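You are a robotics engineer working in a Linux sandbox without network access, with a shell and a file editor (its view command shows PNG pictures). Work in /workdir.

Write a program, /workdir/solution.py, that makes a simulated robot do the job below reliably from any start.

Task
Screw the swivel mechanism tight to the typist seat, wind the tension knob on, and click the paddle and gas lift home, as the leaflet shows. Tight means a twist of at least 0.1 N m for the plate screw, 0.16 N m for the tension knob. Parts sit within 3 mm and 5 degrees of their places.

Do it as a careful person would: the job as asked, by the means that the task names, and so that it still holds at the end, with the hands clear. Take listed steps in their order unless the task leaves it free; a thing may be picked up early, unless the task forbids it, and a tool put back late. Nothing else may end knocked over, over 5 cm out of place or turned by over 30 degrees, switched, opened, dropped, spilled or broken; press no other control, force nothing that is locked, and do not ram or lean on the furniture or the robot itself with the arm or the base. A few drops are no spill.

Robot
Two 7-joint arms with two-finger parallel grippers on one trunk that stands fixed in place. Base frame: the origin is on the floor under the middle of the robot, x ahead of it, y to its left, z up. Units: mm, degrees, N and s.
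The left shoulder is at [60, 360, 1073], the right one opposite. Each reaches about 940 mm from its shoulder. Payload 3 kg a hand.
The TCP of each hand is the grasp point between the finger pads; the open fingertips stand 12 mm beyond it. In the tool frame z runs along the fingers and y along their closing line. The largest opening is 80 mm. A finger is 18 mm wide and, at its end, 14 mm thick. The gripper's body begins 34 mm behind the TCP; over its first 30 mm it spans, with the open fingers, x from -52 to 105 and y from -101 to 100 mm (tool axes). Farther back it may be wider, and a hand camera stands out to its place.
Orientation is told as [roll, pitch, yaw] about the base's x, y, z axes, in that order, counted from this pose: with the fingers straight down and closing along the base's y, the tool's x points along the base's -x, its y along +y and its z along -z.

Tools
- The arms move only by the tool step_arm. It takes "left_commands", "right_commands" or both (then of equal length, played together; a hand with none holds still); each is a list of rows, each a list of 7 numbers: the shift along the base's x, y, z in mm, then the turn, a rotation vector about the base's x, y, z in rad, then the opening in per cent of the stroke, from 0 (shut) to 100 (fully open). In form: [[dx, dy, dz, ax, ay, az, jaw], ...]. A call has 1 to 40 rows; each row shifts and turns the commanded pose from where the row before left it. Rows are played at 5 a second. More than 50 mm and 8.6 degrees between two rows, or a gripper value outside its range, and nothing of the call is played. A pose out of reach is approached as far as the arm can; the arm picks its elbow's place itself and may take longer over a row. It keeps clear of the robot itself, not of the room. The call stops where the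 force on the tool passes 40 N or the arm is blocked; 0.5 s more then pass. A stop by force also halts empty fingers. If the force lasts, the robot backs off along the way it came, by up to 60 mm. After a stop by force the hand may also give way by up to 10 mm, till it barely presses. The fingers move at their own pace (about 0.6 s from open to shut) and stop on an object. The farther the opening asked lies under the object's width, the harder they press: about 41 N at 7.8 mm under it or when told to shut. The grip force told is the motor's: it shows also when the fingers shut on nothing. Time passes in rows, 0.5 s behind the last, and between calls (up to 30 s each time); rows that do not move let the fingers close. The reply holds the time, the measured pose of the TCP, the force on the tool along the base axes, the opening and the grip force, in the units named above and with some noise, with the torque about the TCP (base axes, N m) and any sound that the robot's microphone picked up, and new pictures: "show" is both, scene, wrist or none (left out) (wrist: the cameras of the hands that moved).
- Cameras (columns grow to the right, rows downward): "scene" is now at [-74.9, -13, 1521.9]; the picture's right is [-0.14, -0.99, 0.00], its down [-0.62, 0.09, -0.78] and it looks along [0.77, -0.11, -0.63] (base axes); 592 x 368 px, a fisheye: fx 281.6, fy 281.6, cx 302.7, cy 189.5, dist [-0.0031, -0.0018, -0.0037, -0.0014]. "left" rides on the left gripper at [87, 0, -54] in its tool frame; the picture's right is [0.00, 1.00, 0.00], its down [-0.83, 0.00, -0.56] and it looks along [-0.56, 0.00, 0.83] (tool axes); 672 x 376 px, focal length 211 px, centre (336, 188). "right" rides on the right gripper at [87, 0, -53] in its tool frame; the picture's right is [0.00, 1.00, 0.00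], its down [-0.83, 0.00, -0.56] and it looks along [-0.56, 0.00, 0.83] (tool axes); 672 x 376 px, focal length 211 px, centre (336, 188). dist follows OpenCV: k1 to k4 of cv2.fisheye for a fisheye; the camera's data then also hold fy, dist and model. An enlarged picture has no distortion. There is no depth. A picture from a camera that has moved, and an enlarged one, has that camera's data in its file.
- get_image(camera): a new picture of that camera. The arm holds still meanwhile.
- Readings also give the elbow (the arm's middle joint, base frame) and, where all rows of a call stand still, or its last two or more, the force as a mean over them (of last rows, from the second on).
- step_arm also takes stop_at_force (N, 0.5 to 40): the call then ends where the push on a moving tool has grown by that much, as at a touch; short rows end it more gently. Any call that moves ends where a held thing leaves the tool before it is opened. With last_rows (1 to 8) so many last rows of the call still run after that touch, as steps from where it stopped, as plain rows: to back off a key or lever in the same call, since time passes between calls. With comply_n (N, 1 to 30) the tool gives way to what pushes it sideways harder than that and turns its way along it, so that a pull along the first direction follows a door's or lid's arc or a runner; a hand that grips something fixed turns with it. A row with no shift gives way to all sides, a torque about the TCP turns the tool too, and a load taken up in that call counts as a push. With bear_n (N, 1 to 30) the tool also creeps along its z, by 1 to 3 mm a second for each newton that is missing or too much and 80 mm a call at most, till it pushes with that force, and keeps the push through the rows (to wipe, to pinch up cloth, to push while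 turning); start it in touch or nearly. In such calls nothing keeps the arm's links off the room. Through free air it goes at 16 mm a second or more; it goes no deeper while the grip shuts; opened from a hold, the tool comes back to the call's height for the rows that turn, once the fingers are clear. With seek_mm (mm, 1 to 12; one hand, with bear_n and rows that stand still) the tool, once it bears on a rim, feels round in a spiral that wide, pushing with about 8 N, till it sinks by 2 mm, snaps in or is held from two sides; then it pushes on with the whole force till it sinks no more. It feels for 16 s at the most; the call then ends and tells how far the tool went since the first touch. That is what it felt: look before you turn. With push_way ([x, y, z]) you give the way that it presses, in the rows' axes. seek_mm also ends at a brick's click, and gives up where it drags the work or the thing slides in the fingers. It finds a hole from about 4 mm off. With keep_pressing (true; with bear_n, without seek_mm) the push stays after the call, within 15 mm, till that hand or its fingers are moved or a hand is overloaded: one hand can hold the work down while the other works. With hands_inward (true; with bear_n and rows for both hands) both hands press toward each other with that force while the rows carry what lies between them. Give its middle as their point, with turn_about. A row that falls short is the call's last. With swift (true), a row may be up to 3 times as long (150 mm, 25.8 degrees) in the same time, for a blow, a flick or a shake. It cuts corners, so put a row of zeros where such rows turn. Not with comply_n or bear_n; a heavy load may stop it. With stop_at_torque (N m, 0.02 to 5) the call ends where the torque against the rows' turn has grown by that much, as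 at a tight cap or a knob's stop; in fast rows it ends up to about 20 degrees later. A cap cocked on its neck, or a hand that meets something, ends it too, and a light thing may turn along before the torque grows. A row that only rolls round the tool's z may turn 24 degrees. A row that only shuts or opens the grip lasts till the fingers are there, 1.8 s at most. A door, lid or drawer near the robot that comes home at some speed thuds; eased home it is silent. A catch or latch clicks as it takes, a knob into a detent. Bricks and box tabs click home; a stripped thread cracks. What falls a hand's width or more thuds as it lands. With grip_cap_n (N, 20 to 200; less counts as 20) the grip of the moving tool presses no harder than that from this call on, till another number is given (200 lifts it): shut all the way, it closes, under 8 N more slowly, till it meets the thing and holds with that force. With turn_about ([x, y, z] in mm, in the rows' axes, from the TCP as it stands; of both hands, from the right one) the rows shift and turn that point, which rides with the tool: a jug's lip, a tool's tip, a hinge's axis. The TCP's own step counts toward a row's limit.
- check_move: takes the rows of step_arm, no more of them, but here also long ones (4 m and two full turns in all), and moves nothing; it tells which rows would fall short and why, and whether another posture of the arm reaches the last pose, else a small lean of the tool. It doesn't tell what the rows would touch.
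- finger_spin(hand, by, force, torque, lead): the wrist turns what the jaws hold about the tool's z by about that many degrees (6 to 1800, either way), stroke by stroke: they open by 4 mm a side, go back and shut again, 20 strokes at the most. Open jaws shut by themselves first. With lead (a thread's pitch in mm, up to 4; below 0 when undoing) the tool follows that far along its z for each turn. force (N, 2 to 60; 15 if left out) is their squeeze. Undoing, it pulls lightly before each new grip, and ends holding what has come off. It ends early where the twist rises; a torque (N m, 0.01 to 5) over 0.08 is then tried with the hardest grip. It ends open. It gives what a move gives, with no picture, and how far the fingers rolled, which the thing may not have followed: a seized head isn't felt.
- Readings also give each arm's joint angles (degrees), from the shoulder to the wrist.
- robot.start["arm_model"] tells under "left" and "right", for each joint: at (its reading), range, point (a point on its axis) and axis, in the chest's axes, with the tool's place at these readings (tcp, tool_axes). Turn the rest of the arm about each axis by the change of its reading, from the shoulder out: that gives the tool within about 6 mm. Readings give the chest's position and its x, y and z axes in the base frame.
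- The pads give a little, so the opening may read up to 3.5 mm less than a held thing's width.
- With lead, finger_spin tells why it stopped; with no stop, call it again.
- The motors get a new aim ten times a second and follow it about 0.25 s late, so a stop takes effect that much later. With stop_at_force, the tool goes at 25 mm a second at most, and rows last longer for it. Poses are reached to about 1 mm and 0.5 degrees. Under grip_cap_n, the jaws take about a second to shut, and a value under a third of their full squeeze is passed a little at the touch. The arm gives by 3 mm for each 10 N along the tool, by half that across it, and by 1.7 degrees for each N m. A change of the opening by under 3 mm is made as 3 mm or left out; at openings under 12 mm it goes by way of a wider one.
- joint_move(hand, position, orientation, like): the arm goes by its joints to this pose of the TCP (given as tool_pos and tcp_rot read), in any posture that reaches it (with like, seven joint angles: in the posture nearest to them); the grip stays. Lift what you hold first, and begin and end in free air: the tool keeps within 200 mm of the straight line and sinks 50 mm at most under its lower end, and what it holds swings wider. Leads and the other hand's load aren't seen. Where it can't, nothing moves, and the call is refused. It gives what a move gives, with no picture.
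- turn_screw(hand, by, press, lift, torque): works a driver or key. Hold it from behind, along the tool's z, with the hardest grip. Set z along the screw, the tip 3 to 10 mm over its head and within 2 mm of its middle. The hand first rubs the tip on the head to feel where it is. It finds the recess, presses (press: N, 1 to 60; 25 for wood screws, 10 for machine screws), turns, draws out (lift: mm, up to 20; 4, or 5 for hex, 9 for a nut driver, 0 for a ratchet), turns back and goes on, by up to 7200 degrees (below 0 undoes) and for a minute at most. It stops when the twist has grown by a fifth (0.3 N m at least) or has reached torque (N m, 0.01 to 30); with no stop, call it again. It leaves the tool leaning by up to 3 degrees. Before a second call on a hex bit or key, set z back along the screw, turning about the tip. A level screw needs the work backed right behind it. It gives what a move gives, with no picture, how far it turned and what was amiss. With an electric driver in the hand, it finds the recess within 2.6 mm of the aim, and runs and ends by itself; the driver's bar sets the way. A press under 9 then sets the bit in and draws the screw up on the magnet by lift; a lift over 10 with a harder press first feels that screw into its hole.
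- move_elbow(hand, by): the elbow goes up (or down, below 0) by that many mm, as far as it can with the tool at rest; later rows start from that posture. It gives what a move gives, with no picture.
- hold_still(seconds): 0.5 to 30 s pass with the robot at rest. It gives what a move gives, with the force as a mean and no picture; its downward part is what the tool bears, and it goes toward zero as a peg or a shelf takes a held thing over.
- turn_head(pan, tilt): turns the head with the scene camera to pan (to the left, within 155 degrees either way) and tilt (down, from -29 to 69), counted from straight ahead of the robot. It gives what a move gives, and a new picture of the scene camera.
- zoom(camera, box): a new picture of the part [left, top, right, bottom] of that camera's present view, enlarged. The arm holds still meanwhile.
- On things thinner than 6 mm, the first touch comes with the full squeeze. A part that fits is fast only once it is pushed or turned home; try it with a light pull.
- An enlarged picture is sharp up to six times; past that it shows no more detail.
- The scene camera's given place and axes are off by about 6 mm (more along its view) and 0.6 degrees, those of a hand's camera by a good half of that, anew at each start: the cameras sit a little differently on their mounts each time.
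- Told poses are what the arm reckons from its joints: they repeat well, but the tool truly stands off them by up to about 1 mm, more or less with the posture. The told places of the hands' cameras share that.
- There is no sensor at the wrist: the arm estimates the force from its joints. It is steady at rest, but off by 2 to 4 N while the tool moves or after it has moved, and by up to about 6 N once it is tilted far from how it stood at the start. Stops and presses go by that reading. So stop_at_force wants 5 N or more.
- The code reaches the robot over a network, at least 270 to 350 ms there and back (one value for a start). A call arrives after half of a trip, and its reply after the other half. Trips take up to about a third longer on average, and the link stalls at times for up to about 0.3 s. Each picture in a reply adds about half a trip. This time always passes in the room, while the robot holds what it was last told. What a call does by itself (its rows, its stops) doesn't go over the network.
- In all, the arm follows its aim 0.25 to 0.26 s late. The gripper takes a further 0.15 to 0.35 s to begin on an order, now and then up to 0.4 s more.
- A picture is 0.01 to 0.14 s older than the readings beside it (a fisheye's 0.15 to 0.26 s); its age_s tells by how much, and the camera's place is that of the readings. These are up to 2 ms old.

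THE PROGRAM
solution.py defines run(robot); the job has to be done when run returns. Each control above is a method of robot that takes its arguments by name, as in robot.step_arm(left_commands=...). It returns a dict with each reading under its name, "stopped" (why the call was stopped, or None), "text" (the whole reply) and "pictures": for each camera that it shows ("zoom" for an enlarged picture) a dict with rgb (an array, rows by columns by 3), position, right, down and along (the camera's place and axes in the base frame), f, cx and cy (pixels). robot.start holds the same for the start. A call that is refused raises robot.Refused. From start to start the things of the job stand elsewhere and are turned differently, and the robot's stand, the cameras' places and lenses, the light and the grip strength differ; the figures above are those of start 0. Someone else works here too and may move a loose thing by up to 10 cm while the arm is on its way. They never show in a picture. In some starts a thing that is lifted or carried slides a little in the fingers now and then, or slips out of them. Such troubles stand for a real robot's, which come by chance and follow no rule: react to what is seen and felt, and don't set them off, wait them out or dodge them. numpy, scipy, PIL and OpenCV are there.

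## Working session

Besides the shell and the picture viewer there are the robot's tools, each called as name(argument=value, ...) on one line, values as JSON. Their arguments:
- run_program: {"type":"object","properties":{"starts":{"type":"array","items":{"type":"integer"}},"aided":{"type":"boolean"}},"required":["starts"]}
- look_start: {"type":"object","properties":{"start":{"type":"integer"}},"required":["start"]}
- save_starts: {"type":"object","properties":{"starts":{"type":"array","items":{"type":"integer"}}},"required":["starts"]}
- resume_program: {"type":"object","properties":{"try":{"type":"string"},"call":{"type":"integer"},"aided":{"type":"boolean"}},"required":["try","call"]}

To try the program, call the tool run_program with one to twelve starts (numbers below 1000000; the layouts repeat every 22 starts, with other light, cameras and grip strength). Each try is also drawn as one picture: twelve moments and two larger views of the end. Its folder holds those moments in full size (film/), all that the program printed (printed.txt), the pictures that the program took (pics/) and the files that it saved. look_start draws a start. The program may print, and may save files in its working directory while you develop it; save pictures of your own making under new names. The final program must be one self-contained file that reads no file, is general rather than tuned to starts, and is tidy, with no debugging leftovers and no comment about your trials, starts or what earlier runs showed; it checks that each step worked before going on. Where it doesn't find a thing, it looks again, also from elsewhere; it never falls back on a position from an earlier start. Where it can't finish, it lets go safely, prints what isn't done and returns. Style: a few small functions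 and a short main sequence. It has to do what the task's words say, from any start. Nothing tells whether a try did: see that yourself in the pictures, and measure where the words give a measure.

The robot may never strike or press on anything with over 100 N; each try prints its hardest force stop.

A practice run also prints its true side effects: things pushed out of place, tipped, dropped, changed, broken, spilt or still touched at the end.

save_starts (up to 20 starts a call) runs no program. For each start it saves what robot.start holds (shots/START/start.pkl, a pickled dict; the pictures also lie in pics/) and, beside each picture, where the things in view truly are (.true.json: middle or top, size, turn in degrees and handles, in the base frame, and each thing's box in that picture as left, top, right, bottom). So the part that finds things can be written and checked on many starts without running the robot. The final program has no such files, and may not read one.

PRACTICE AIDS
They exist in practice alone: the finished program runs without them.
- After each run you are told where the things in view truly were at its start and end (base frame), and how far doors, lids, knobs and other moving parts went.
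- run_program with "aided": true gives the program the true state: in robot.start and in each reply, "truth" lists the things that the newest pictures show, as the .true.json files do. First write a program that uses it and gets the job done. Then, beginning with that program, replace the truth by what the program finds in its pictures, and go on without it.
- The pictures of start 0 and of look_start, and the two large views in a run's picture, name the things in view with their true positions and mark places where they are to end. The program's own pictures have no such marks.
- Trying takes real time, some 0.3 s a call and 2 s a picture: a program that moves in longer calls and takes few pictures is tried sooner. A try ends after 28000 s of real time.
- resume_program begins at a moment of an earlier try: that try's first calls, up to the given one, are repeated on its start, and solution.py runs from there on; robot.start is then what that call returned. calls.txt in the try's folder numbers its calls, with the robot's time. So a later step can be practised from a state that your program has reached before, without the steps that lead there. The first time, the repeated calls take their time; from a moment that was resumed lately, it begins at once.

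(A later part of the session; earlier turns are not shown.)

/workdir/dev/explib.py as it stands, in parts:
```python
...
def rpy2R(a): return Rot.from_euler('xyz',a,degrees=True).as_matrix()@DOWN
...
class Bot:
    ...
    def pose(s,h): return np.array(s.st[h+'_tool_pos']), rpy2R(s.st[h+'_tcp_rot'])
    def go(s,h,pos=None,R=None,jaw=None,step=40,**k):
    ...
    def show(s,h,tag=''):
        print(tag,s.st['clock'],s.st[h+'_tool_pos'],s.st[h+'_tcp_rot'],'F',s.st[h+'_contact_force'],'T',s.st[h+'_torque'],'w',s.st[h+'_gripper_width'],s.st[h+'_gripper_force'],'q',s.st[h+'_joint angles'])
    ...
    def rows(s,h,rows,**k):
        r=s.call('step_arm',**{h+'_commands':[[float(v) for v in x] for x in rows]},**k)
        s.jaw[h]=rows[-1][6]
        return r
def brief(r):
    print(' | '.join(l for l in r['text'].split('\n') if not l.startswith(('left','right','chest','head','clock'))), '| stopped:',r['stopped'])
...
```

run_program(starts=[1,2], aided=true)

```text
start 1: the program ran to its end; ended at 103 s after 56 calls; force stops 0; side effects: none; picture: runs/009_start1/film.png
truly, at the start (base frame, mm): typist seat middle [709.0, -17.0, 767.0], turned 2.0 degrees; swivel mechanism middle [671.0, 340.0, 770.0], turned 111.0 degrees; plate screw middle [540.0, -260.0, 744.0], turned -154.0 degrees; tension knob middle [911.0, 380.0, 754.0], turned 124.0 degrees; lever paddle middle [820.0, 344.0, 750.0], turned -84.0 degrees; short gas lift middle [540.0, -334.0, 765.0], turned 39.0 degrees; electric cross screwdriver middle [805.0, -263.0, 899.0], turned -90.0 degrees; way bar (green end pushed in: it drives in; red: o middle [800.0, -263.0, 848.0], slid to 5.0 (shut -5.0, open 5.0); cross screwdriver middle [805.0, -348.0, 841.0], turned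 -90.0 degrees
truly, at the end (base frame, mm): typist seat middle [709.0, -17.0, 767.0], turned 2.0 degrees; swivel mechanism middle [671.0, 340.0, 770.0], turned 111.0 degrees; plate screw middle [661.0, -338.0, 744.0], turned -180.0 degrees; plate screw middle [609.0, -425.0, 744.0], turned -109.0 degrees; plate screw middle [702.0, -294.0, 744.0], turned 171.0 degrees; plate screw middle [540.0, -260.0, 744.0], turned -154.0 degrees; tension knob middle [911.0, 380.0, 754.0], turned 124.0 degrees; lever paddle middle [820.0, 344.0, 750.0], turned -84.0 degrees; short gas lift middle [540.0, -334.0, 765.0], turned 39.0 degrees; spindle bush middle [591.0, 555.0, 757.0], turned -90.0 degrees; electric cross screwdriver middle [805.0, -263.0, 899.0], turned -90.0 degrees; cross screwdriver middle [805.0, -348.0, 841.0], turned -90.0 degrees; stool castor middle [597.0, 637.0, 782.0], turned -90.0 degrees; way bar (green end pushed in: it drives in; red: o middle [800.0, -263.0, 848.0], slid to 5.0 (shut -5.0, open 5.0)
truly, parts that move: way bar (green end pushed in: it drives in; red: o slides from -5 (shut) to 5 (open) mm: 5 at the start, 5 to 5 on the way, 5 at the end; electric cross screwdriver shaft turns from 0 (shut) to 360 (open) degrees: -0 at the start, -0 to -0 on the way, -0 at the end
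 [46.7, 36.8, -18.5, 98.0, 18.8, 33.0, -11.7]
 28.9 [722.2, 339.8, 910.5] [0.1, 20.0, -0.1] F [-1.4, 0.0, -1.6] T [-0.02, -0.12, -0.22] w 80.0 0.1 q [22.9, 47.0, -30.6, 75.7, 20.8, 83.5, -9.5]
 32.3 [671.3, 339.7, 919.9] [0.1, -0.2, -70.3] F [-0.5, 1.5, -2.0] T [0.0, -0.05, -0.11] w 80.0 0.1 q [23.0, 22.9, -22.3, 113.1, 12.1, 46.0, -76.4]
 37.4 [672.1, 339.2, 920.0] [-0.1, 0.1, 70.7] F [-0.1, 0.5, -1.6] T [0.0, 0.05, -0.24] w 80.0 0.1 q [44.2, 29.7, -45.6, 111.8, 27.8, 49.9, 54.6]
 40.7 [619.5, 340.0, 911.5] [0.1, -20.2, -0.5] F [-0.7, -0.3, -0.8] T [0.16, -0.04, -0.04] w 80.0 0.1 q [34.9, 13.3, -29.8, 138.0, 22.6, 11.0, -15.0]
 46.8 [670.8, 339.7, 919.7] [0.0, 0.1, -140.0] F [-1.0, -0.1, -0.5] T [0.08, -0.04, -0.12] w 80.0 0.1 q [11.2, 21.6, -9.8, 113.3, 5.0, 45.4, -141.4]
495.69006059403506  55.8 [645.8, -50.3, 948.5] [0.0, -24.8, 27.8] F [0.9, 1.8, -0.4] T [-0.37, 0.23, -0.14] w 80.0 0.1 q [17.6, 20.5, 9.7, 119.8, -9.9, 15.3, 7.2]
495.690060594035  59.0 [645.8, -50.3, 950.4] [23.7, -8.7, -44.1] F [1.1, 1.5, -0.2] T [-0.28, 0.15, -0.08] w 80.0 0.1 q [33.2, 20.0, -5.1, 120.1, 3.7, 14.9, 67.7]
495.690060594035  64.0 [645.7, -50.2, 948.0] [-23.7, -8.0, 99.9] F [2.0, 0.6, 0.0] T [-0.26, 0.2, -0.06] w 80.0 0.1 q [3.7, 22.2, 23.2, 119.1, -24.5, 16.6, -52.8]
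474.15227101155284  67.2 [601.0, -3.5, 926.4] [-28.1, -29.7, 39.9] F [1.1, 2.1, 2.4] T [-0.36, 0.32, -0.11] w 80.0 0.0 q [57.6, 23.1, -24.8, 119.2, -61.8, 19.6, 60.4]
474.1522710115528  70.7 [658.4, -113.0, 924.5] [28.0, -29.5, 15.3] F [1.8, 1.8, -1.3] T [-0.21, 0.21, -0.06] w 80.0 0.0 q [-39.0, 41.2, 58.7, 124.7, -11.8, 6.9, -6.9]
567.0428466937349  72.9 [684.3, -31.4, 901.0] [0.3, -14.9, 27.9] F [0.7, -1.4, 0.2] T [0.01, 0.19, 0.14] w 80.0 0.0 q [4.3, 35.8, 25.5, 102.0, -25.4, 32.3, 15.6]
 79.2 [671.7, -272.8, 891.0] [0.1, 20.0, 0.1] F [0.1, -2.1, 0.1] T [0.01, 0.07, 0.0] w 80.0 0.0 q [-10.9, 37.4, 22.3, 92.0, -10.5, 73.1, 14.3]
 82.6 [619.5, -273.2, 900.7] [-0.1, 0.0, -70.0] F [1.4, 0.5, -0.5] T [-0.18, 0.26, 0.05] w 80.0 0.0 q [-2.2, 17.1, 11.1, 123.6, -5.1, 39.8, 82.4]
 87.5 [619.0, -272.4, 900.8] [-0.1, 0.2, 70.2] F [2.3, 0.2, -0.4] T [-0.17, 0.34, 0.16] w 80.0 0.0 q [-23.0, 19.9, 32.2, 123.3, -16.4, 41.0, -50.0]
 90.9 [569.0, -273.4, 891.2] [0.4, -20.2, -0.1] F [0.4, -0.8, 1.8] T [-0.01, 0.18, 0.06] w 80.0 0.0 q [-1.5, 9.3, 7.3, 145.6, -28.3, 5.7, 33.2]
 97.0 [619.7, -272.2, 899.8] [0.2, 0.2, 140.2] F [0.7, -0.1, 0.9] T [-0.11, 0.17, 0.12] w 80.0 0.1 q [-34.2, 23.5, 43.9, 122.7, -24.6, 42.6, -114.4]

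start 2: the program ran to its end; ended at 106 s after 56 calls; force stops 0; side effects: none; picture: runs/009_start2/film.png
truly, at the start (base frame, mm): typist seat middle [707.0, -32.0, 767.0], turned -90.0 degrees; swivel mechanism middle [691.0, 297.0, 770.0], turned -117.0 degrees; plate screw middle [532.0, -314.0, 744.0], turned -173.0 degrees; plate screw middle [556.0, -402.0, 744.0], turned -104.0 degrees; plate screw middle [725.0, -293.0, 744.0], turned -81.0 degrees; tension knob middle [897.0, 355.0, 754.0], turned -65.0 degrees; lever paddle middle [898.0, 259.0, 750.0], turned -80.0 degrees; short gas lift middle [647.0, -422.0, 765.0], turned -125.0 degrees; electric cross screwdriver middle [805.0, -263.0, 899.0], turned -90.0 degrees; cross screwdriver middle [805.0, -348.0, 841.0], turned -90.0 degrees; way bar (green end pushed in: it drives in; red: o middle [800.0, -263.0, 848.0], slid to 5.0 (shut -5.0, open 5.0)
truly, at the end (base frame, mm): typist seat middle [707.0, -32.0, 767.0], turned -90.0 degrees; swivel mechanism middle [691.0, 297.0, 770.0], turned -117.0 degrees; plate screw middle [532.0, -314.0, 744.0], turned -173.0 degrees; plate screw middle [556.0, -402.0, 744.0], turned -104.0 degrees; plate screw middle [725.0, -293.0, 744.0], turned -81.0 degrees; plate screw middle [735.0, -236.0, 744.0], turned 77.0 degrees; tension knob middle [897.0, 355.0, 754.0], turned -65.0 degrees; lever paddle middle [898.0, 259.0, 750.0], turned -80.0 degrees; short gas lift middle [647.0, -422.0, 765.0], turned -125.0 degrees; electric cross screwdriver middle [805.0, -263.0, 899.0], turned -90.0 degrees; spindle bush middle [591.0, 555.0, 757.0], turned -90.0 degrees; cross screwdriver middle [805.0, -348.0, 841.0], turned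 -90.0 degrees; stool castor middle [597.0, 637.0, 782.0], turned -90.0 degrees; way bar (green end pushed in: it drives in; red: o middle [800.0, -263.0, 848.0], slid to 5.0 (shut -5.0, open 5.0)
truly, parts that move: way bar (green end pushed in: it drives in; red: o slides from -5 (shut) to 5 (open) mm: 5 at the start, 5 to 5 on the way, 5 at the end; electric cross screwdriver shaft turns from 0 (shut) to 360 (open) degrees: -0 at the start, -0 to -0 on the way, -0 at the end
0.2, 36.4, -10.0, 97.1, 9.8, 32.1, -5.9]
 29.9 [742.2, 297.3, 911.5] [0.0, 20.0, -0.3] F [-0.3, 0.9, -0.2] T [-0.04, 0.12, -0.21] w 80.1 0.1 q [18.1, 49.9, -21.0, 66.6, 16.2, 86.4, -3.0]
 34.0 [691.2, 297.2, 919.4] [-0.1, 0.2, -69.9] F [-0.7, 0.7, 0.7] T [0.09, -0.18, -0.11] w 80.1 0.0 q [15.7, 25.3, -10.8, 107.5, 6.1, 47.9, -68.0]
 39.1 [691.7, 297.0, 919.1] [-0.1, -0.1, 70.0] F [-0.6, 1.5, 0.0] T [-0.18, -0.09, -0.04] w 80.1 0.0 q [37.8, 29.8, -35.3, 106.9, 22.0, 50.0, 61.8]
 42.4 [639.5, 296.7, 911.8] [0.3, -20.3, 0.0] F [-0.4, 0.3, 1.4] T [-0.04, 0.05, -0.17] w 80.1 0.1 q [30.0, 15.4, -22.2, 134.0, 10.5, 11.8, -0.2]
 48.5 [691.5, 296.3, 919.8] [-0.1, 0.2, -140.0] F [0.5, 1.2, -0.1] T [-0.04, -0.04, -0.13] w 80.1 0.1 q [2.7, 24.8, 3.3, 107.7, -2.2, 47.4, -132.8]
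487.0302599518818  57.5 [643.2, -64.5, 948.8] [0.1, -25.0, 26.8] F [-0.8, -1.9, -0.7] T [0.17, -0.17, 0.19] w 80.1 0.0 q [16.0, 19.2, 10.3, 121.9, -9.9, 14.4, 7.1]
487.03025995188165  60.7 [643.7, -64.8, 948.8] [23.8, -8.2, -45.1] F [-1.1, 0.4, 0.1] T [-0.11, -0.19, 0.09] w 80.1 0.0 q [31.0, 19.0, -3.9, 122.0, 4.2, 14.1, 67.1]
487.03025995188165  65.8 [643.0, -64.5, 949.0] [-23.8, -8.0, 99.3] F [0.1, 1.2, 0.9] T [-0.13, -0.05, 0.2] w 80.1 0.0 q [2.0, 20.8, 23.6, 121.1, -24.0, 15.8, -53.3]
465.6889965826568  69.0 [599.1, -17.6, 926.2] [-28.1, -29.6, 39.1] F [0.0, -0.7, 0.5] T [0.12, -0.19, 0.27] w 80.1 0.0 q [55.5, 21.6, -23.6, 120.8, -64.2, 20.0, 62.0]
465.68899658265684  72.6 [655.6, -127.1, 925.1] [28.1, -29.5, 14.7] F [-0.1, 0.7, 1.5] T [-0.28, -0.09, 0.28] w 80.1 0.0 q [-41.8, 41.1, 59.9, 126.2, -12.4, 6.7, -7.0]
558.3708378437027  74.8 [681.2, -44.4, 900.3] [0.1, -15.1, 26.5] F [-1.4, -1.1, 0.3] T [0.23, -0.17, 0.09] w 80.1 0.1 q [3.3, 34.4, 25.3, 104.4, -25.7, 30.9, 16.8]
 81.2 [671.6, -274.7, 891.6] [-0.1, 20.1, 0.0] F [0.7, 0.1, 2.7] T [-0.07, -0.02, -0.08] w 80.1 0.0 q [-11.2, 37.5, 22.5, 91.9, -10.9, 73.4, 14.4]
 84.7 [620.0, -273.4, 899.6] [0.2, -0.1, -70.3] F [0.4, 0.2, 2.2] T [-0.01, 0.1, 0.0] w 80.1 0.2 q [-2.5, 17.3, 11.3, 123.8, -5.5, 39.2, 82.9]
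 89.7 [619.9, -273.0, 899.8] [-0.1, 0.1, 70.4] F [0.5, 1.8, 2.6] T [-0.17, 0.0, 0.09] w 80.1 0.1 q [-23.6, 20.2, 32.7, 123.3, -16.8, 40.7, -50.0]
 93.3 [568.7, -272.7, 890.7] [0.2, -20.0, -0.4] F [1.5, -1.1, -0.3] T [0.21, 0.08, 0.28] w 80.1 0.2 q [-2.0, 9.3, 7.9, 145.3, -29.3, 6.4, 34.5]
 100.2 [619.7, -273.2, 899.5] [-0.1, 0.0, 139.8] F [0.4, 0.7, 2.4] T [-0.11, -0.06, 0.02] w 80.1 0.0 q [-36.2, 24.2, 45.7, 122.7, -25.5, 42.7, -113.6]
```

```bash
cd /workdir; cat > dev/sheet.py <<'E'
import sys,pickle,numpy as np,cv2
from PIL import Image
def sheet(ims,cols,out,scale=1):
    ims=[cv2.resize(np.ascontiguousarray(i),None,fx=scale,fy=scale,interpolation=cv2.INTER_AREA) if scale!=1 else i for i in ims]
    h=max(i.shape[0] for i in ims); w=max(i.shape[1] for i in ims)
    g=np.zeros((h*-(-len(ims)//cols),w*cols,3),np.uint8)
    for k,i in enumerate(ims):
        if i.ndim==2: i=np.dstack([i]*3)
        g[k//cols*h:k//cols*h+i.shape[0],k%cols*w:k%cols*w+i.shape[1]]=np.clip(i,0,255)
    Image.fromarray(g).save(out)
E
python3 - <<'E'
import sys; sys.path.insert(0,'dev')
from sheet import *
S=pickle.load(open('runs/009_start1/shots.pkl','rb'))
print([s['name'] for s in S])
sheet([s['pic']['rgb'] for s in S],4,'my/a.png',.6)
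E
```

```text
['seat', 'seat', 'seat', 'seat', 'seat', 'seat', 'fingers', 'mech', 'mech', 'mech', 'mech', 'mech', 'seat', 'seat', 'seat', 'seat', 'seat', 'seat', 'fingers', 'strip', 'strip', 'strip', 'strip', 'strip']
```

View /workdir/my/a.png

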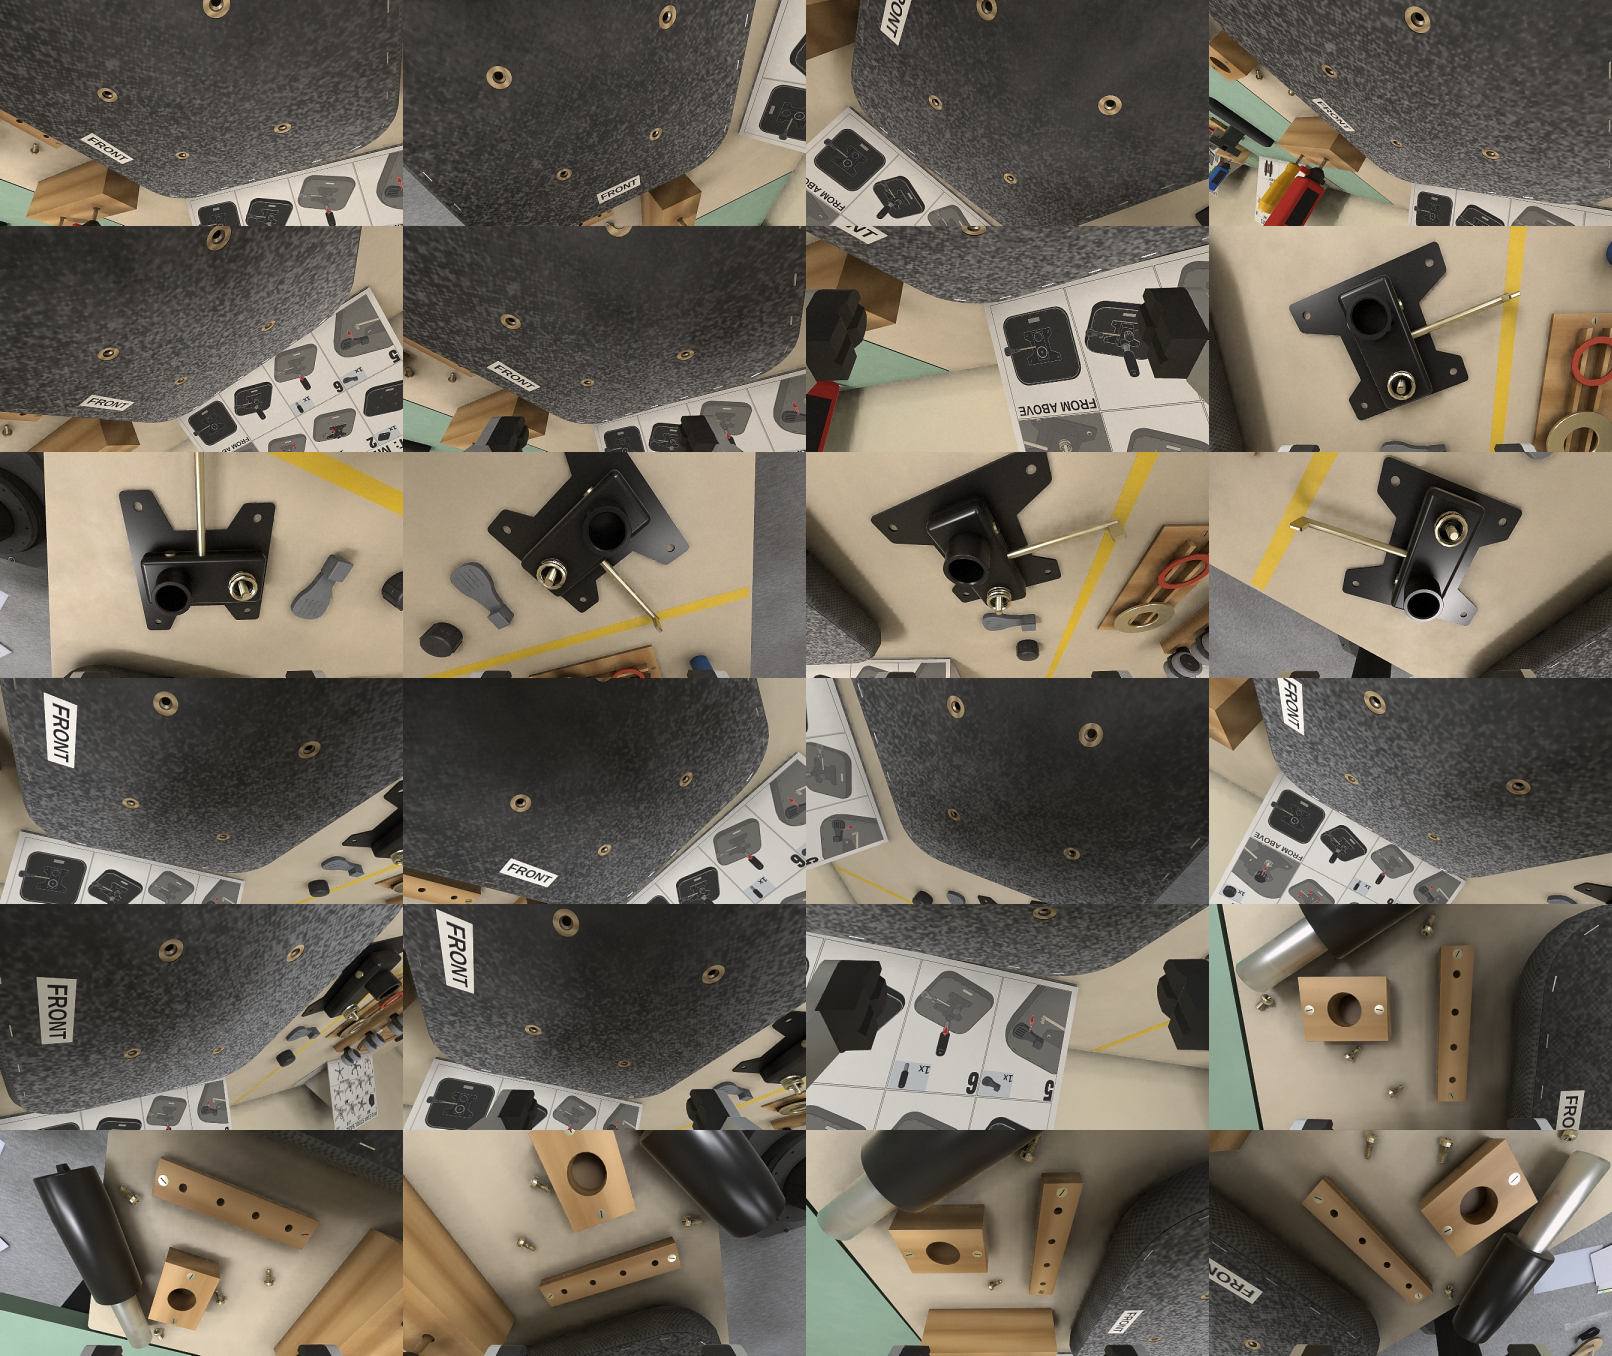

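```bash
cd /workdir; cat > dev/vis.py <<'E'
import numpy as np, cv2, pickle
from scipy.spatial.transform import Rotation as Rot
from scipy.optimize import least_squares
def Rz(deg):
    return Rot.from_euler('z',deg,degrees=True).as_matrix()
class View:
    def __init__(s,pic,fix=np.zeros(6)):
        s.pic=pic
        s.rgb=pic['rgb'].astype(np.float32)
        A=np.array([pic['right'],pic['down'],pic['along']]).T
        s.told=Rot.from_matrix(A).as_matrix()
        s.f=pic['f']; s.c=np.array([pic['cx'],pic['cy']])
        s.set(fix)
    def set(s,fix):
        s.pos=s.pic['position']+s.told@fix[:3]
        s.R=s.told@Rot.from_rotvec(np.radians(fix[3:6])).as_matrix()
        return s
    def project(s,P):
        d=(np.asarray(P,float)-s.pos)@s.R
        return s.c+s.f*d[...,:2]/np.maximum(d[...,2:],1e-3)
    def ray(s,uv):
        d=(np.asarray(uv,float)-s.c)/s.f
        return np.concatenate([d,np.ones(d.shape[:-1]+(1,))],-1)@s.R.T
    def on_plane(s,uv,z):
        d=s.ray(uv)
        return s.pos+d*((z-s.pos[2])/d[...,2:])
    def sample(s,P,img=None):
        uv=(s.project(P)-OFF).astype(np.float32)
        return cv2.remap(s.rgb if img is None else img,uv[...,0],uv[...,1],cv2.INTER_LINEAR,borderMode=cv2.BORDER_CONSTANT,borderValue=(np.nan,)*3)
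    def ortho(s,c,half,res,yaw=0):
        hx,hy=np.broadcast_to(half,2)
        g=np.stack(np.meshgrid(np.arange(hx,-hx-1e-6,-res),np.arange(hy,-hy-1e-6,-res),[0],indexing='ij'),-1)[:,:,0]
        P=np.asarray(c)+g@Rz(yaw).T
        return s.sample(P),P
OFF=0.5
def circle(v,img,c,r,sign,win=3.):
    """edge circle on a level plane; sign>0: inside is higher"""
    c=np.array(c,float)
    a=np.linspace(0,2*np.pi,48,endpoint=False); u=np.c_[np.cos(a),np.sin(a),0*a]
    for w in (win,win/2,win/3):
        t=r+np.arange(-w,w,.05)
        pr=v.sample(c+u[:,None]*t[None,:,None],img)
        if np.isnan(pr).any(): return None
        g=-sign*np.gradient(cv2.GaussianBlur(pr,(0,0),sigmaX=5,sigmaY=.01),axis=1)
        k=g.argmax(1); rr=t[k]; wt=g.max(1).clip(1e-6); wt/=np.median(wt); wt=wt.clip(0,1.5)
        A=np.c_[u[:,:2],np.ones(len(a))]; w2=wt
        for _ in range(6):
            x=np.linalg.lstsq(A*w2[:,None],rr*w2,rcond=None)[0]; e=rr-A@x
            w2=wt/np.sqrt(1+(e/.2)**2)
        c[:2]+=x[:2]; r=x[2]
    return c,r,np.median(abs(e))
E
cat > dev/cal1.py <<'E'
import sys; sys.path.insert(0,'dev')
from vis import *; from sheet import *
def rings(v,c):
    im,P=v.ortho(c,110,.5)
    y=np.nan_to_num(im[...,0]-im[...,2]); 
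    k=np.hypot(*np.mgrid[-24:25,-24:25])*.5
    K=((k>4)&(k<7.5)).astype(np.float32); K/=K.sum(); O=((k>9)&(k<12)).astype(np.float32); K-=O/O.sum()
    s=cv2.filter2D(y,-1,K); out=[]
    for _ in range(4):
        i=np.unravel_index(s.argmax(),s.shape)
        if s[i]>12:
            r=circle(v,v.rgb[...,0]*1.5-v.rgb[...,2],P[i],7.5,1,2)
            if r is not None and r[2]<.3: out.append(r)
        cv2.circle(s,i[::-1],60,0,-1)
    return out
CAL={}
def calib(run,verbose=True):
  S=pickle.load(open(f'runs/{run}/shots.pkl','rb'))
  T=[t for s in S for t in s['truth'] if t['name']=='typist seat'][0]
  c=np.array(T['centre'])+[0,0,28]
  for h in ('left','right'):
    V=[View(s['pic']) for s in S if s['name']=='seat' and s['hand']==h]
    obs=[]
    for v in V:
        for p,r,e in rings(v,c):
            l=(p-c)@Rz(T['yaw']); obs.append((v,v.project(p),int(l[0]>0)*2+int(l[1]>0),r))
    P0=np.array([c+Rz(T['yaw'])@[a*55,b*55,0] for a in(-1,1) for b in (-1,1)])
    def res(x):
        P=x[6:].reshape(4,3)
        return np.concatenate([(v.set(x).project(P[k])-uv)/v.f*np.linalg.norm(P[k]-v.pos) for v,uv,k,r in obs])
    f=least_squares(res,np.r_[np.zeros(6),P0.ravel()],loss='soft_l1',f_scale=.3)
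    CAL[run,h]=f.x[:6]
    if verbose:
        print(run,h,len(obs),'r',np.median([o[3] for o in obs]).round(2),'fix',f.x[:6].round(2),'rms',np.sqrt(np.mean(f.fun**2)).round(3))
        print(((f.x[6:].reshape(4,3)-c)@Rz(T['yaw'])).round(2).tolist())
  return S
if __name__=='__main__':
    for run in ('009_start1','009_start2'): calib(run)
E
python3 dev/cal1.py
```

```text
009_start1 left 20 r 7.99 fix [ 0.76  1.42 -1.41 -0.36  0.43 -0.21] rms 0.162
[[-55.1, -58.78, 0.15], [-70.36, 57.42, 0.08], [56.96, -57.28, -0.01], [69.79, 58.93, -0.74]]
009_start1 right 23 r 8.02 fix [-3.78  3.8  -1.1   0.16 -0.26  0.31] rms 0.118
[[-56.15, -58.73, -0.15], [-70.39, 57.29, -0.23], [55.8, -58.47, -0.24], [69.34, 57.44, -0.26]]
009_start2 left 22 r 7.98 fix [ 0.39  1.32 -5.95 -0.04  0.51  0.32] rms 0.147
[[-56.14, -58.56, -0.28], [-69.7, 57.85, -0.31], [55.92, -59.12, -0.44], [70.65, 57.21, -0.72]]
009_start2 right 22 r 8.35 fix [-0.96  0.55  2.05  0.02  0.08  0.13] rms 0.093
[[-57.14, -57.15, -0.11], [-70.59, 58.76, -0.02], [55.02, -57.66, 0.19], [69.48, 58.35, 0.05]]
```

```bash
cd /workdir; cat > dev/m1.py <<'E'
import sys; sys.path.insert(0,'dev')
from cal1 import *
for run in ('009_start1','009_start2'):
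    S=calib(run,False)
    T=[t for s in S for t in s['truth'] if t['name']=='swivel mechanism'][0]
    V=[View(s['pic'],CAL[run,'left']) for s in S if s['name']=='mech']
    c=np.array(T['centre']); c[2]=743; R=Rz(T['yaw']); c=c+R@[-25,0,0]
    H=np.array([[-56,-58,0],[-70,58,0],[56,-58,0],[70,58,0]])
    for v in V:
        o=[circle(v,v.rgb.mean(2),c+R@h,3.7,1,3.5) for h in H]
        print([None if x is None else (((x[0]-c)@R)[:2].round(1).tolist(),round(float(x[1]),2),round(float(x[2]),2)) for x in o])
    if run=='009_start1':
        ims=[]
        for k,z in ((0,743),(4,743),(0,800),(4,800),(0,772),(4,772)):
            im,P=V[k].ortho([c[0]+0,c[1],z]+R@[25,0,0],(120,80),.4,T['yaw'])
            im=np.nan_to_num(im/255)**.6*255
            for g in range(-80,141,20): im[int((145-g)/.4):int((145-g)/.4)+1,::4]=(255,0,0) if g else (0,255,0)
            for g in range(-80,81,20): im[::4,int((80-g)/.4)]=(255,0,0) if g else (0,255,0)
            ims.append(im)
        sheet(ims,3,'my/a.png')
E
python3 dev/m1.py
```

```text
[([-53.6, -60.1], 3.65, 0.14), ([-69.3, 55.1], 3.65, 0.1), ([57.8, -58.5], 3.98, 0.12), ([70.1, 57.3], 3.94, 0.07)]
[([-53.3, -60.1], 3.43, 0.23), ([-69.3, 55.3], 3.23, 0.23), ([58.3, -58.3], 3.83, 0.12), ([70.3, 57.4], 3.81, 0.07)]
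[([-53.8, -59.6], 3.65, 0.18), None, ([57.5, -57.9], 3.58, 0.11), ([69.6, 57.8], 3.65, 0.15)]
[([-53.1, -59.3], 3.14, 0.22), ([-69.3, 55.8], 3.09, 0.16), ([58.3, -57.4], 3.01, 0.17), ([70.6, 58.2], 3.66, 0.11)]
[([-53.9, -60.6], 3.67, 0.14), ([-69.8, 55.3], 3.06, 0.13), ([57.6, -58.7], 4.14, 0.05), ([69.8, 57.0], 3.54, 0.12)]
[([-54.6, -56.3], 3.82, 0.16), ([-67.0, 59.3], 3.67, 0.14), ([56.9, -57.8], 4.0, 0.12), ([72.1, 57.6], 3.82, 0.12)]
[None, ([-67.5, 58.5], 3.58, 0.08), ([56.9, -58.4], 3.63, 0.12), ([71.9, 57.0], 3.45, 0.18)]
[([-53.7, -56.2], 3.25, 0.26), ([-66.0, 58.7], 3.49, 0.1), ([57.6, -57.8], 3.8, 0.19), ([72.8, 57.3], 3.91, 0.1)]
[([-53.7, -57.7], 3.15, 0.16), ([-64.5, 58.7], 1.42, 0.09), ([57.9, -58.9], 3.71, 0.13), ([72.9, 56.1], 3.0, 0.21)]
[([-54.9, -56.5], 3.75, 0.08), None, ([56.4, -57.8], 3.43, 0.08), ([72.3, 57.7], 3.19, 0.13)]
```

View /workdir/my/a.png

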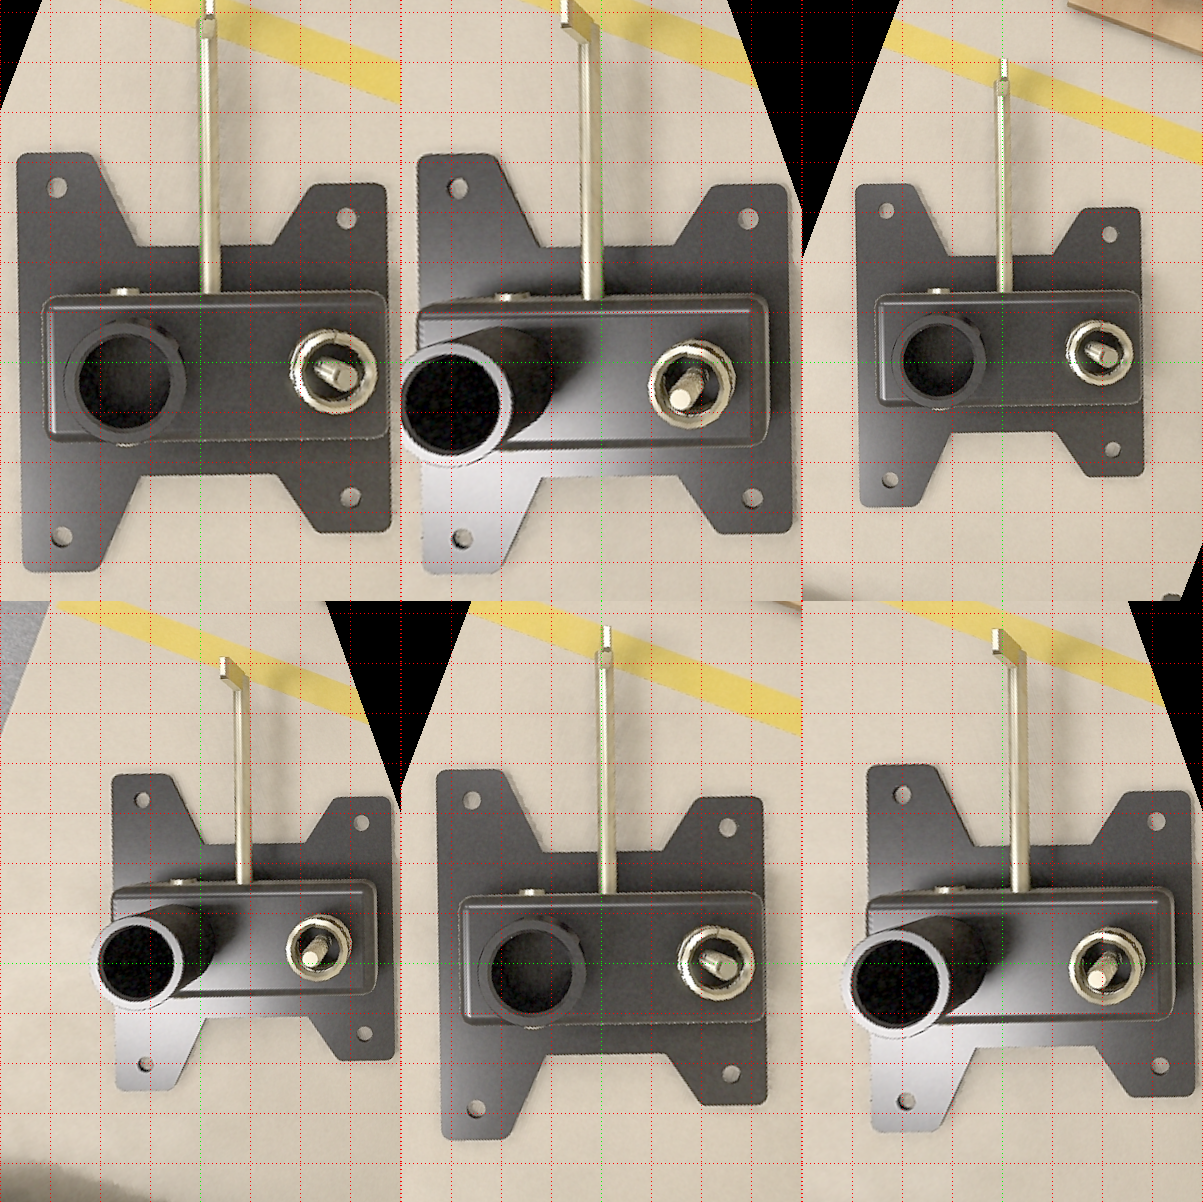

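```bash
cd /workdir; cat > dev/m2.py <<'E'
import sys; sys.path.insert(0,'dev')
from cal1 import *
def fit2d(A,B):
    a,b=A.mean(0),B.mean(0); M=(B-b)[:,:2].T@(A-a)[:,:2]
    yaw=np.degrees(np.arctan2(M[1,0]-M[0,1],M[0,0]+M[1,1]))
    return b-Rz(yaw)@a,yaw
def gridded(v,c,yaw,local,half,res,step=5):
    im,P=v.ortho(c+Rz(yaw)@local,half,res,yaw); im=np.nan_to_num(im/255)**.7*255
    hx,hy=np.broadcast_to(half,2)
    for g in np.arange(-100,101,step):
        i=int(round((hx-g)/res)); j=int(round((hy-g)/res))
        if 0<=i<len(im): im[i,::4]=(255,0,0) if g else (0,255,0)
        if 0<=j<im.shape[1]: im[::4,j]=(255,0,0) if g else (0,255,0)
    return im
if __name__=='__main__':
  run='009_start1'
  S=calib(run,False)
  T=[t for s in S for t in s['truth'] if t['name']=='swivel mechanism'][0]
  V=[View(s['pic'],CAL[run,'left']) for s in S if s['name']=='mech']
  c=np.array(T['centre']); c[2]=743; R=Rz(T['yaw']); c=c+R@[-24,-1,0]
  H=np.array([[-56,-58,0],[-70,58,0],[56,-58,0],[70,58,0]])
  c,yaw=fit2d(H,np.array([circle(V[0],V[0].rgb.mean(2),c+R@h,3.7,1,3.5)[0] for h in H])); c[2]=740
  print(c,yaw)
  ims=[]
  for local,half in (([0,25,60],25),([0,-44,58],25),([127,-3,36],25),([22,0,29],25)):
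    ims+=[gridded(v,c,yaw,np.array(local),half,.17) for v in V]
  sheet(ims,5,'my/a.png')
E
python3 dev/m2.py
```

```text
[680.95366402 318.42083393 740.        ] 111.8785486315779
```

View /workdir/my/a.png

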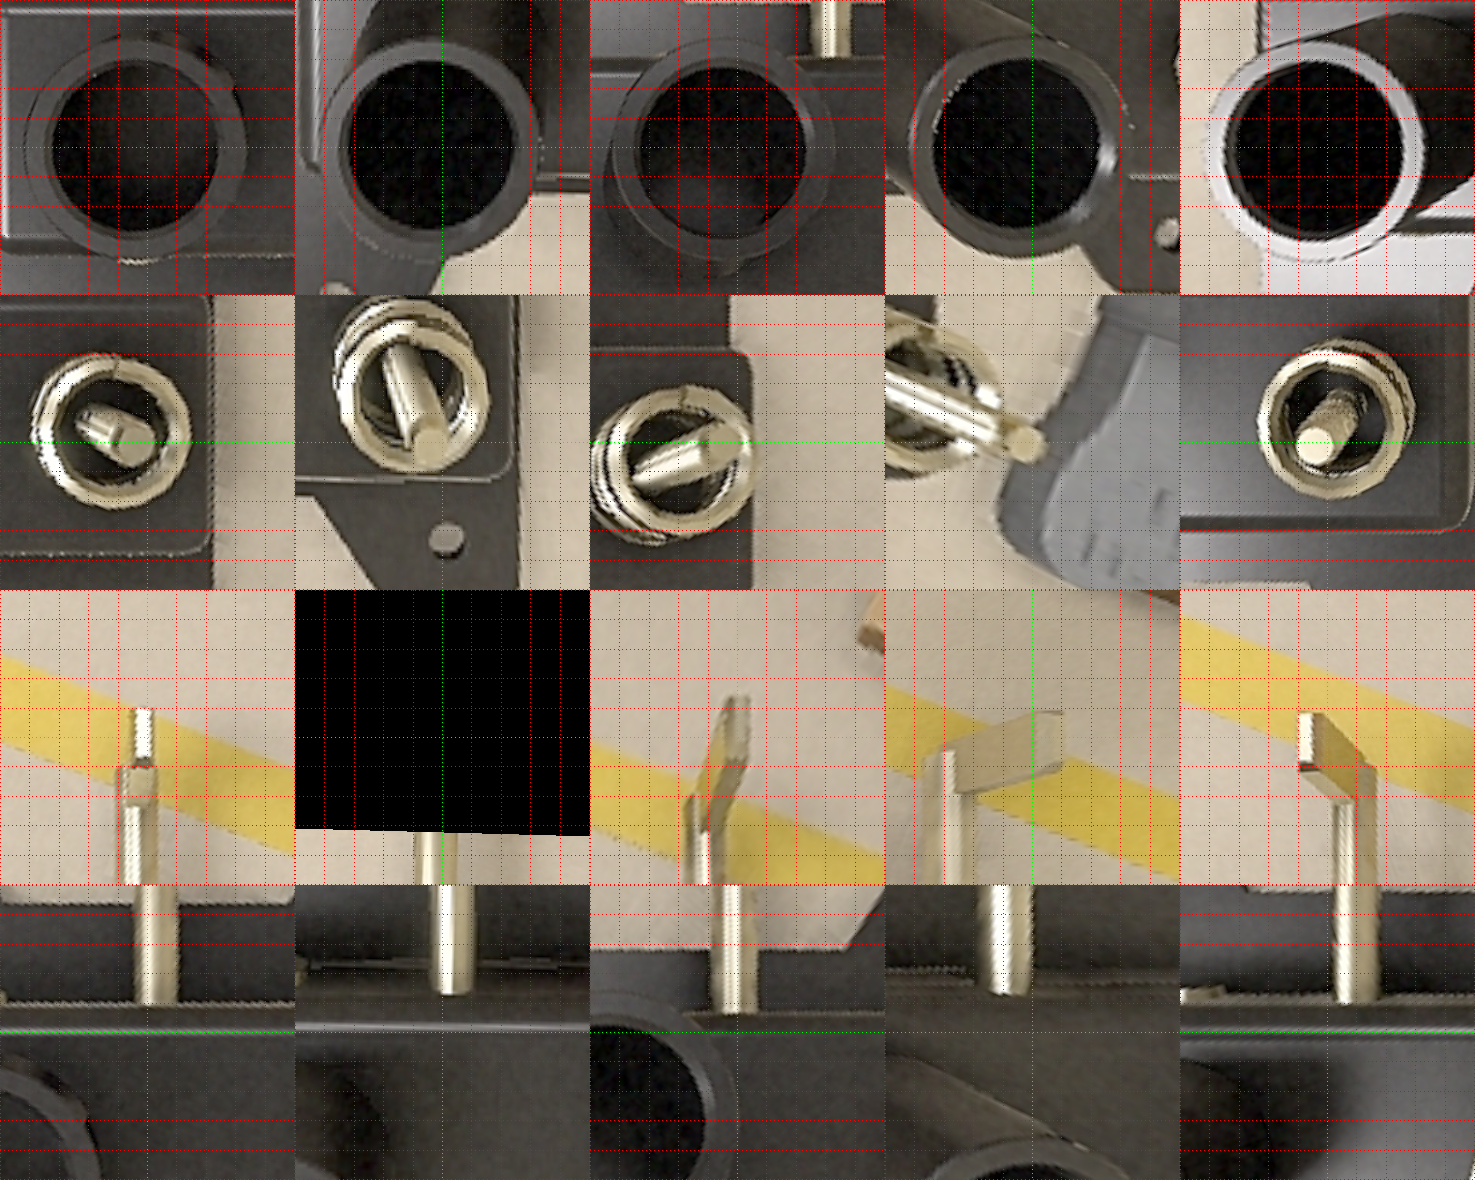

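```bash
cd /workdir; cat > dev/e7.py <<'E'
def run(robot):
    b=Bot(robot); h='left'
    b.go(h,[700,300,900],rpy2R([0,0,-90]))
    tgt=np.array([700,300,900.])
    for k in range(3):
        b.go(h,tgt,rpy2R([0,0,-90])); print(b.pose(h)[0]-tgt,b.st['left_tcp_rot'])
    for d in (.3,.3,.3,-.3,-.3,-.3,1,-1):
        b.rows(h,[[d,0,0,0,0,0,100]]); print(d,(b.pose(h)[0]-tgt).round(1),end='; ')
    b.rows(h,[[0,0,0,0,0,0,100]]*5); print((b.pose(h)[0]-tgt).round(1))
    r=robot.check_move(left_commands=[[50,0,0,0,0,0,100],[200,0,0,0,0,0,100]]); print({k:v for k,v in r.items()})
    r=robot.check_move(left_commands=[[50,0,0,0,0,0,100],[0,0,0,0,0,1,100]]); print({k:v for k,v in r.items()})
    r=robot.check_move(left_commands=[[0,0,0,0,0,-2.6,100]]); print({k:v for k,v in r.items()})
    R=rpy2R([0,47,-180])
    b.go(h,[800,364,850],rpy2R([0,20,-135]))
    b.go(h,[900,364,830],R); b.show(h)
    for x in (940,950,960,970,980):
        r=b.go(h,[x,364,830],R); print(np.linalg.norm(b.pose(h)[0]-[60,360,1073]).round(1),end=' '); b.show(h); 
    brief(r); print([k for k in r])
    b.go(h,[700,364,950],R)
E
cat dev/explib.py dev/e7.py > solution.py
```

```text
(no output)
```

run_program(starts=[1], aided=true)

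```text
start 1: the program ran to its end; ended at 31 s after 24 calls; force stops 0; side effects: none; picture: runs/010_start1/film.png
truly, at the start (base frame, mm): typist seat middle [709.0, -17.0, 767.0], turned 2.0 degrees; swivel mechanism middle [671.0, 340.0, 770.0], turned 111.0 degrees; plate screw middle [540.0, -260.0, 744.0], turned -154.0 degrees; tension knob middle [911.0, 380.0, 754.0], turned 124.0 degrees; lever paddle middle [820.0, 344.0, 750.0], turned -84.0 degrees; short gas lift middle [540.0, -334.0, 765.0], turned 39.0 degrees; electric cross screwdriver middle [805.0, -263.0, 899.0], turned -90.0 degrees; way bar (green end pushed in: it drives in; red: o middle [800.0, -263.0, 848.0], slid to 5.0 (shut -5.0, open 5.0); cross screwdriver middle [805.0, -348.0, 841.0], turned -90.0 degrees
truly, at the end (base frame, mm): typist seat middle [709.0, -17.0, 767.0], turned 2.0 degrees; swivel mechanism middle [671.0, 340.0, 770.0], turned 111.0 degrees; plate screw middle [540.0, -260.0, 744.0], turned -154.0 degrees; tension knob middle [911.0, 380.0, 754.0], turned 124.0 degrees; lever paddle middle [820.0, 344.0, 750.0], turned -84.0 degrees; short gas lift middle [540.0, -334.0, 765.0], turned 39.0 degrees; fibre washer middle [701.0, 540.0, 757.0], turned -90.0 degrees; lock plate middle [796.0, 540.0, 758.0], turned -90.0 degrees; spindle bush middle [591.0, 555.0, 757.0], turned -90.0 degrees; stool castor middle [669.0, 637.0, 782.0], turned -90.0 degrees; stool castor middle [741.0, 637.0, 782.0], turned -90.0 degrees; stool castor middle [597.0, 637.0, 782.0], turned -90.0 degrees; stool castor middle [813.0, 637.0, 782.0], turned -90.0 degrees; electric cross screwdriver middle [805.0, -263.0, 899.0], turned -90.0 degrees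; stool castor middle [885.0, 637.0, 782.0], turned -90.0 degrees; way bar (green end pushed in: it drives in; red: o middle [800.0, -263.0, 848.0], slid to 5.0 (shut -5.0, open 5.0)
truly, parts that move: way bar (green end pushed in: it drives in; red: o slides from -5 (shut) to 5 (open) mm: 5 at the start, 5 to 5 on the way, 5 at the end
e': [669.0, 637.0, 782.0], 'size': [44.0, 39.0, 72.0], 'yaw': -90.0, 'tilt': 1, 'foot_top_z': [745.0, 818.0]}, {'name': 'stool castor', 'centre': [741.0, 637.0, 782.0], 'size': [44.0, 39.0, 72.0], 'yaw': -90.0, 'tilt': 1, 'foot_top_z': [745.0, 818.0]}, {'name': 'electric cross screwdriver', 'centre': [805.0, -263.0, 899.0], 'size': [42.0, 42.0, 134.0], 'yaw': -90.0, 'tilt': 0, 'foot_top_z': [832.0, 966.0]}, {'name': 'stool castor', 'centre': [597.0, 637.0, 782.0], 'size': [44.0, 39.0, 72.0], 'yaw': -90.0, 'tilt': 1, 'foot_top_z': [745.0, 818.0]}, {'name': 'stool castor', 'centre': [813.0, 637.0, 782.0], 'size': [44.0, 39.0, 72.0], 'yaw': -90.0, 'tilt': 1, 'foot_top_z': [745.0, 818.0]}, {'name': 'way bar (green end pushed in: it drives in; red: o', 'centre': [800.0, -263.0, 848.0], 'moves': 'slides', 'axis': [-1.0, 0.0, -0.01], 'now': 5.0, 'shut_open': [-5.0, 5.0]}, {'name': 'cross screwdriver', 'centre': [805.0, -348.0, 841.0], 'size': [32.0, 28.0, 190.0], 'yaw': -90.0, 'tilt': 1, 'foot_top_z': [746.0, 936.0]}], 'pictures': {}}
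 22.4 [899.9, 362.3, 830.5] [-0.2, 47.0, 179.7] F [-1.1, 0.5, -2.2] T [-0.15, 0.11, -0.37] w 80.0 0.0 q [-4.8, 62.9, 0.6, 74.5, -35.4, -5.3, -148.4]
913.4  23.9 [940.2, 365.5, 828.9] [0.1, 46.9, -179.9] F [1.2, 0.9, -0.4] T [-0.01, 0.34, -0.36] w 80.0 0.0 q [-9.0, 72.6, 10.4, 57.4, -34.6, 4.5, -156.6]
922.2  24.9 [949.8, 363.5, 830.9] [0.1, 47.0, -179.9] F [-1.3, 0.7, -0.9] T [-0.16, 0.23, -0.28] w 80.0 0.0 q [-9.0, 75.5, 12.6, 51.9, -33.8, 7.3, -159.2]
932.3  26.0 [960.2, 364.5, 830.4] [0.1, 47.0, -179.9] F [-0.8, -0.9, -1.7] T [0.08, 0.07, -0.22] w 80.0 0.1 q [-8.9, 79.8, 15.4, 44.4, -32.5, 10.9, -163.1]
942.0  27.1 [970.1, 363.7, 829.8] [0.2, 46.9, -180.0] F [-0.5, -1.3, -2.0] T [0.18, 0.23, -0.22] w 80.0 0.0 q [-6.9, 88.1, 19.0, 29.4, -28.9, 17.5, -170.4]
942.7  28.2 [970.7, 364.0, 829.4] [0.2, 47.1, -179.5] F [0.3, 0.9, -0.8] T [0.0, 0.12, -0.34] w 80.0 0.1 q [-5.1, 89.9, 15.9, 25.7, -23.7, 18.5, -172.2]
 | stopped: None
['stopped', 'text', 'clock', 'left_tool_pos', 'left_tcp_rot', 'left_contact_force', 'left_torque', 'left_gripper_width', 'left_gripper_force', 'left_joint angles', 'left_elbow', 'left hand out of reach, approached as far as the arm can', 'right_tool_pos', 'right_tcp_rot', 'right_contact_force', 'right_torque', 'right_gripper_width', 'right_gripper_force', 'right_joint angles', 'right_elbow', "left joints allow a turn about the tool's z of", 'chest position', 'chest axes', 'head pan, tilt', 'truth', 'pictures']
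```

```bash
cd /workdir; sed "s/'truth': .*//" runs/010_start1/printed.txt | head -7 | cut -c1-900
```

```text
[ 0.2 -0.3 -0.7] [0.0, 0.0, -89.6]
[-0.4 -0.3  0.6] [0.0, 0.0, -90.1]
[-0.5 -0.4  0.5] [0.0, 0.0, -90.1]
0.3 [0.5 0.3 0. ]; 0.3 [ 0.5 -0.2  0.4]; 0.3 [ 0.5 -0.2  0.4]; -0.3 [ 0.5 -0.2  0.4]; -0.3 [ 0.5 -0.2  0.4]; -0.3 [ 0.5 -0.2  0.4]; 1 [ 1.4 -0.3  0.4]; -1 [ 0.2 -0.2  0.1]; [ 0.3 -0.3  0.1]
{'stopped': None, 'text': 'left hand would fall short: row 2 (row 2: the arm is stretched; short by 85.0 mm and 0.0 degrees; no clear posture reaches the last pose from here)', 'left hand would fall short': 'row 2 (row 2: the arm is stretched; short by 85.0 mm and 0.0 degrees; no clear posture reaches the last pose from here)', 
{'stopped': None, 'text': 'every row is in reach', 'every row is in reach': '', 
{'stopped': None, 'text': 'every row is in reach', 'every row is in reach': '', 
```

```bash
cd /workdir; cat > dev/e8.py <<'E'
def run(robot):
    b=Bot(robot); h='right'
    cmd=b.pose(h)[0]
    def mv(ds):
        nonlocal cmd
        b.rows(h,[[*d,0,0,0,100] for d in ds]); cmd=cmd+np.sum(ds,0)
        return b.pose(h)[0]-cmd
    d=np.array([620,-320,860])-cmd
    print(mv([d/10]*10).round(1))
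    rng=np.random.default_rng(0)
    np.set_printoptions(linewidth=200,suppress=True)
    def trial(name,f,n=10):
        E=np.array([f() for _ in range(n)]); print(name,'mean',E.mean(0).round(2),'sd',E.std(0).round(2)); print('   ',E[:6].round(1).tolist())
    z=np.array([0,0,1.])
    def a():
        d=rng.normal(size=3)*10; return mv([d,0*d,-d])
    trial('random 10mm',a)
    trial('from above 10',lambda: mv([10*z,0*z,-10*z]))
    trial('from above slow',lambda: mv([6*z,0*z]+[-z]*6))
    def c():
        d=rng.normal(size=3)*10; return mv([d,0*d,-d]+[0*d]*8)
    trial('wait',c)
    def w():
        d=rng.normal(size=3)*10; return mv([d,0*d,-d,2*z,-3.5*z,2.5*z,-1.5*z,.5*z])
    trial('wiggle',w)
    x=np.array([1.,0,0])
    print([(mv([.2*x])+.2*(k+1)*x).round(1).tolist() for k in range(12)])
    print([(mv([-.2*x])+(2.4-.2*(k+1))*x).round(1).tolist() for k in range(12)])
E
cat dev/explib.py dev/e8.py > solution.py
```

```text
(no output)
```

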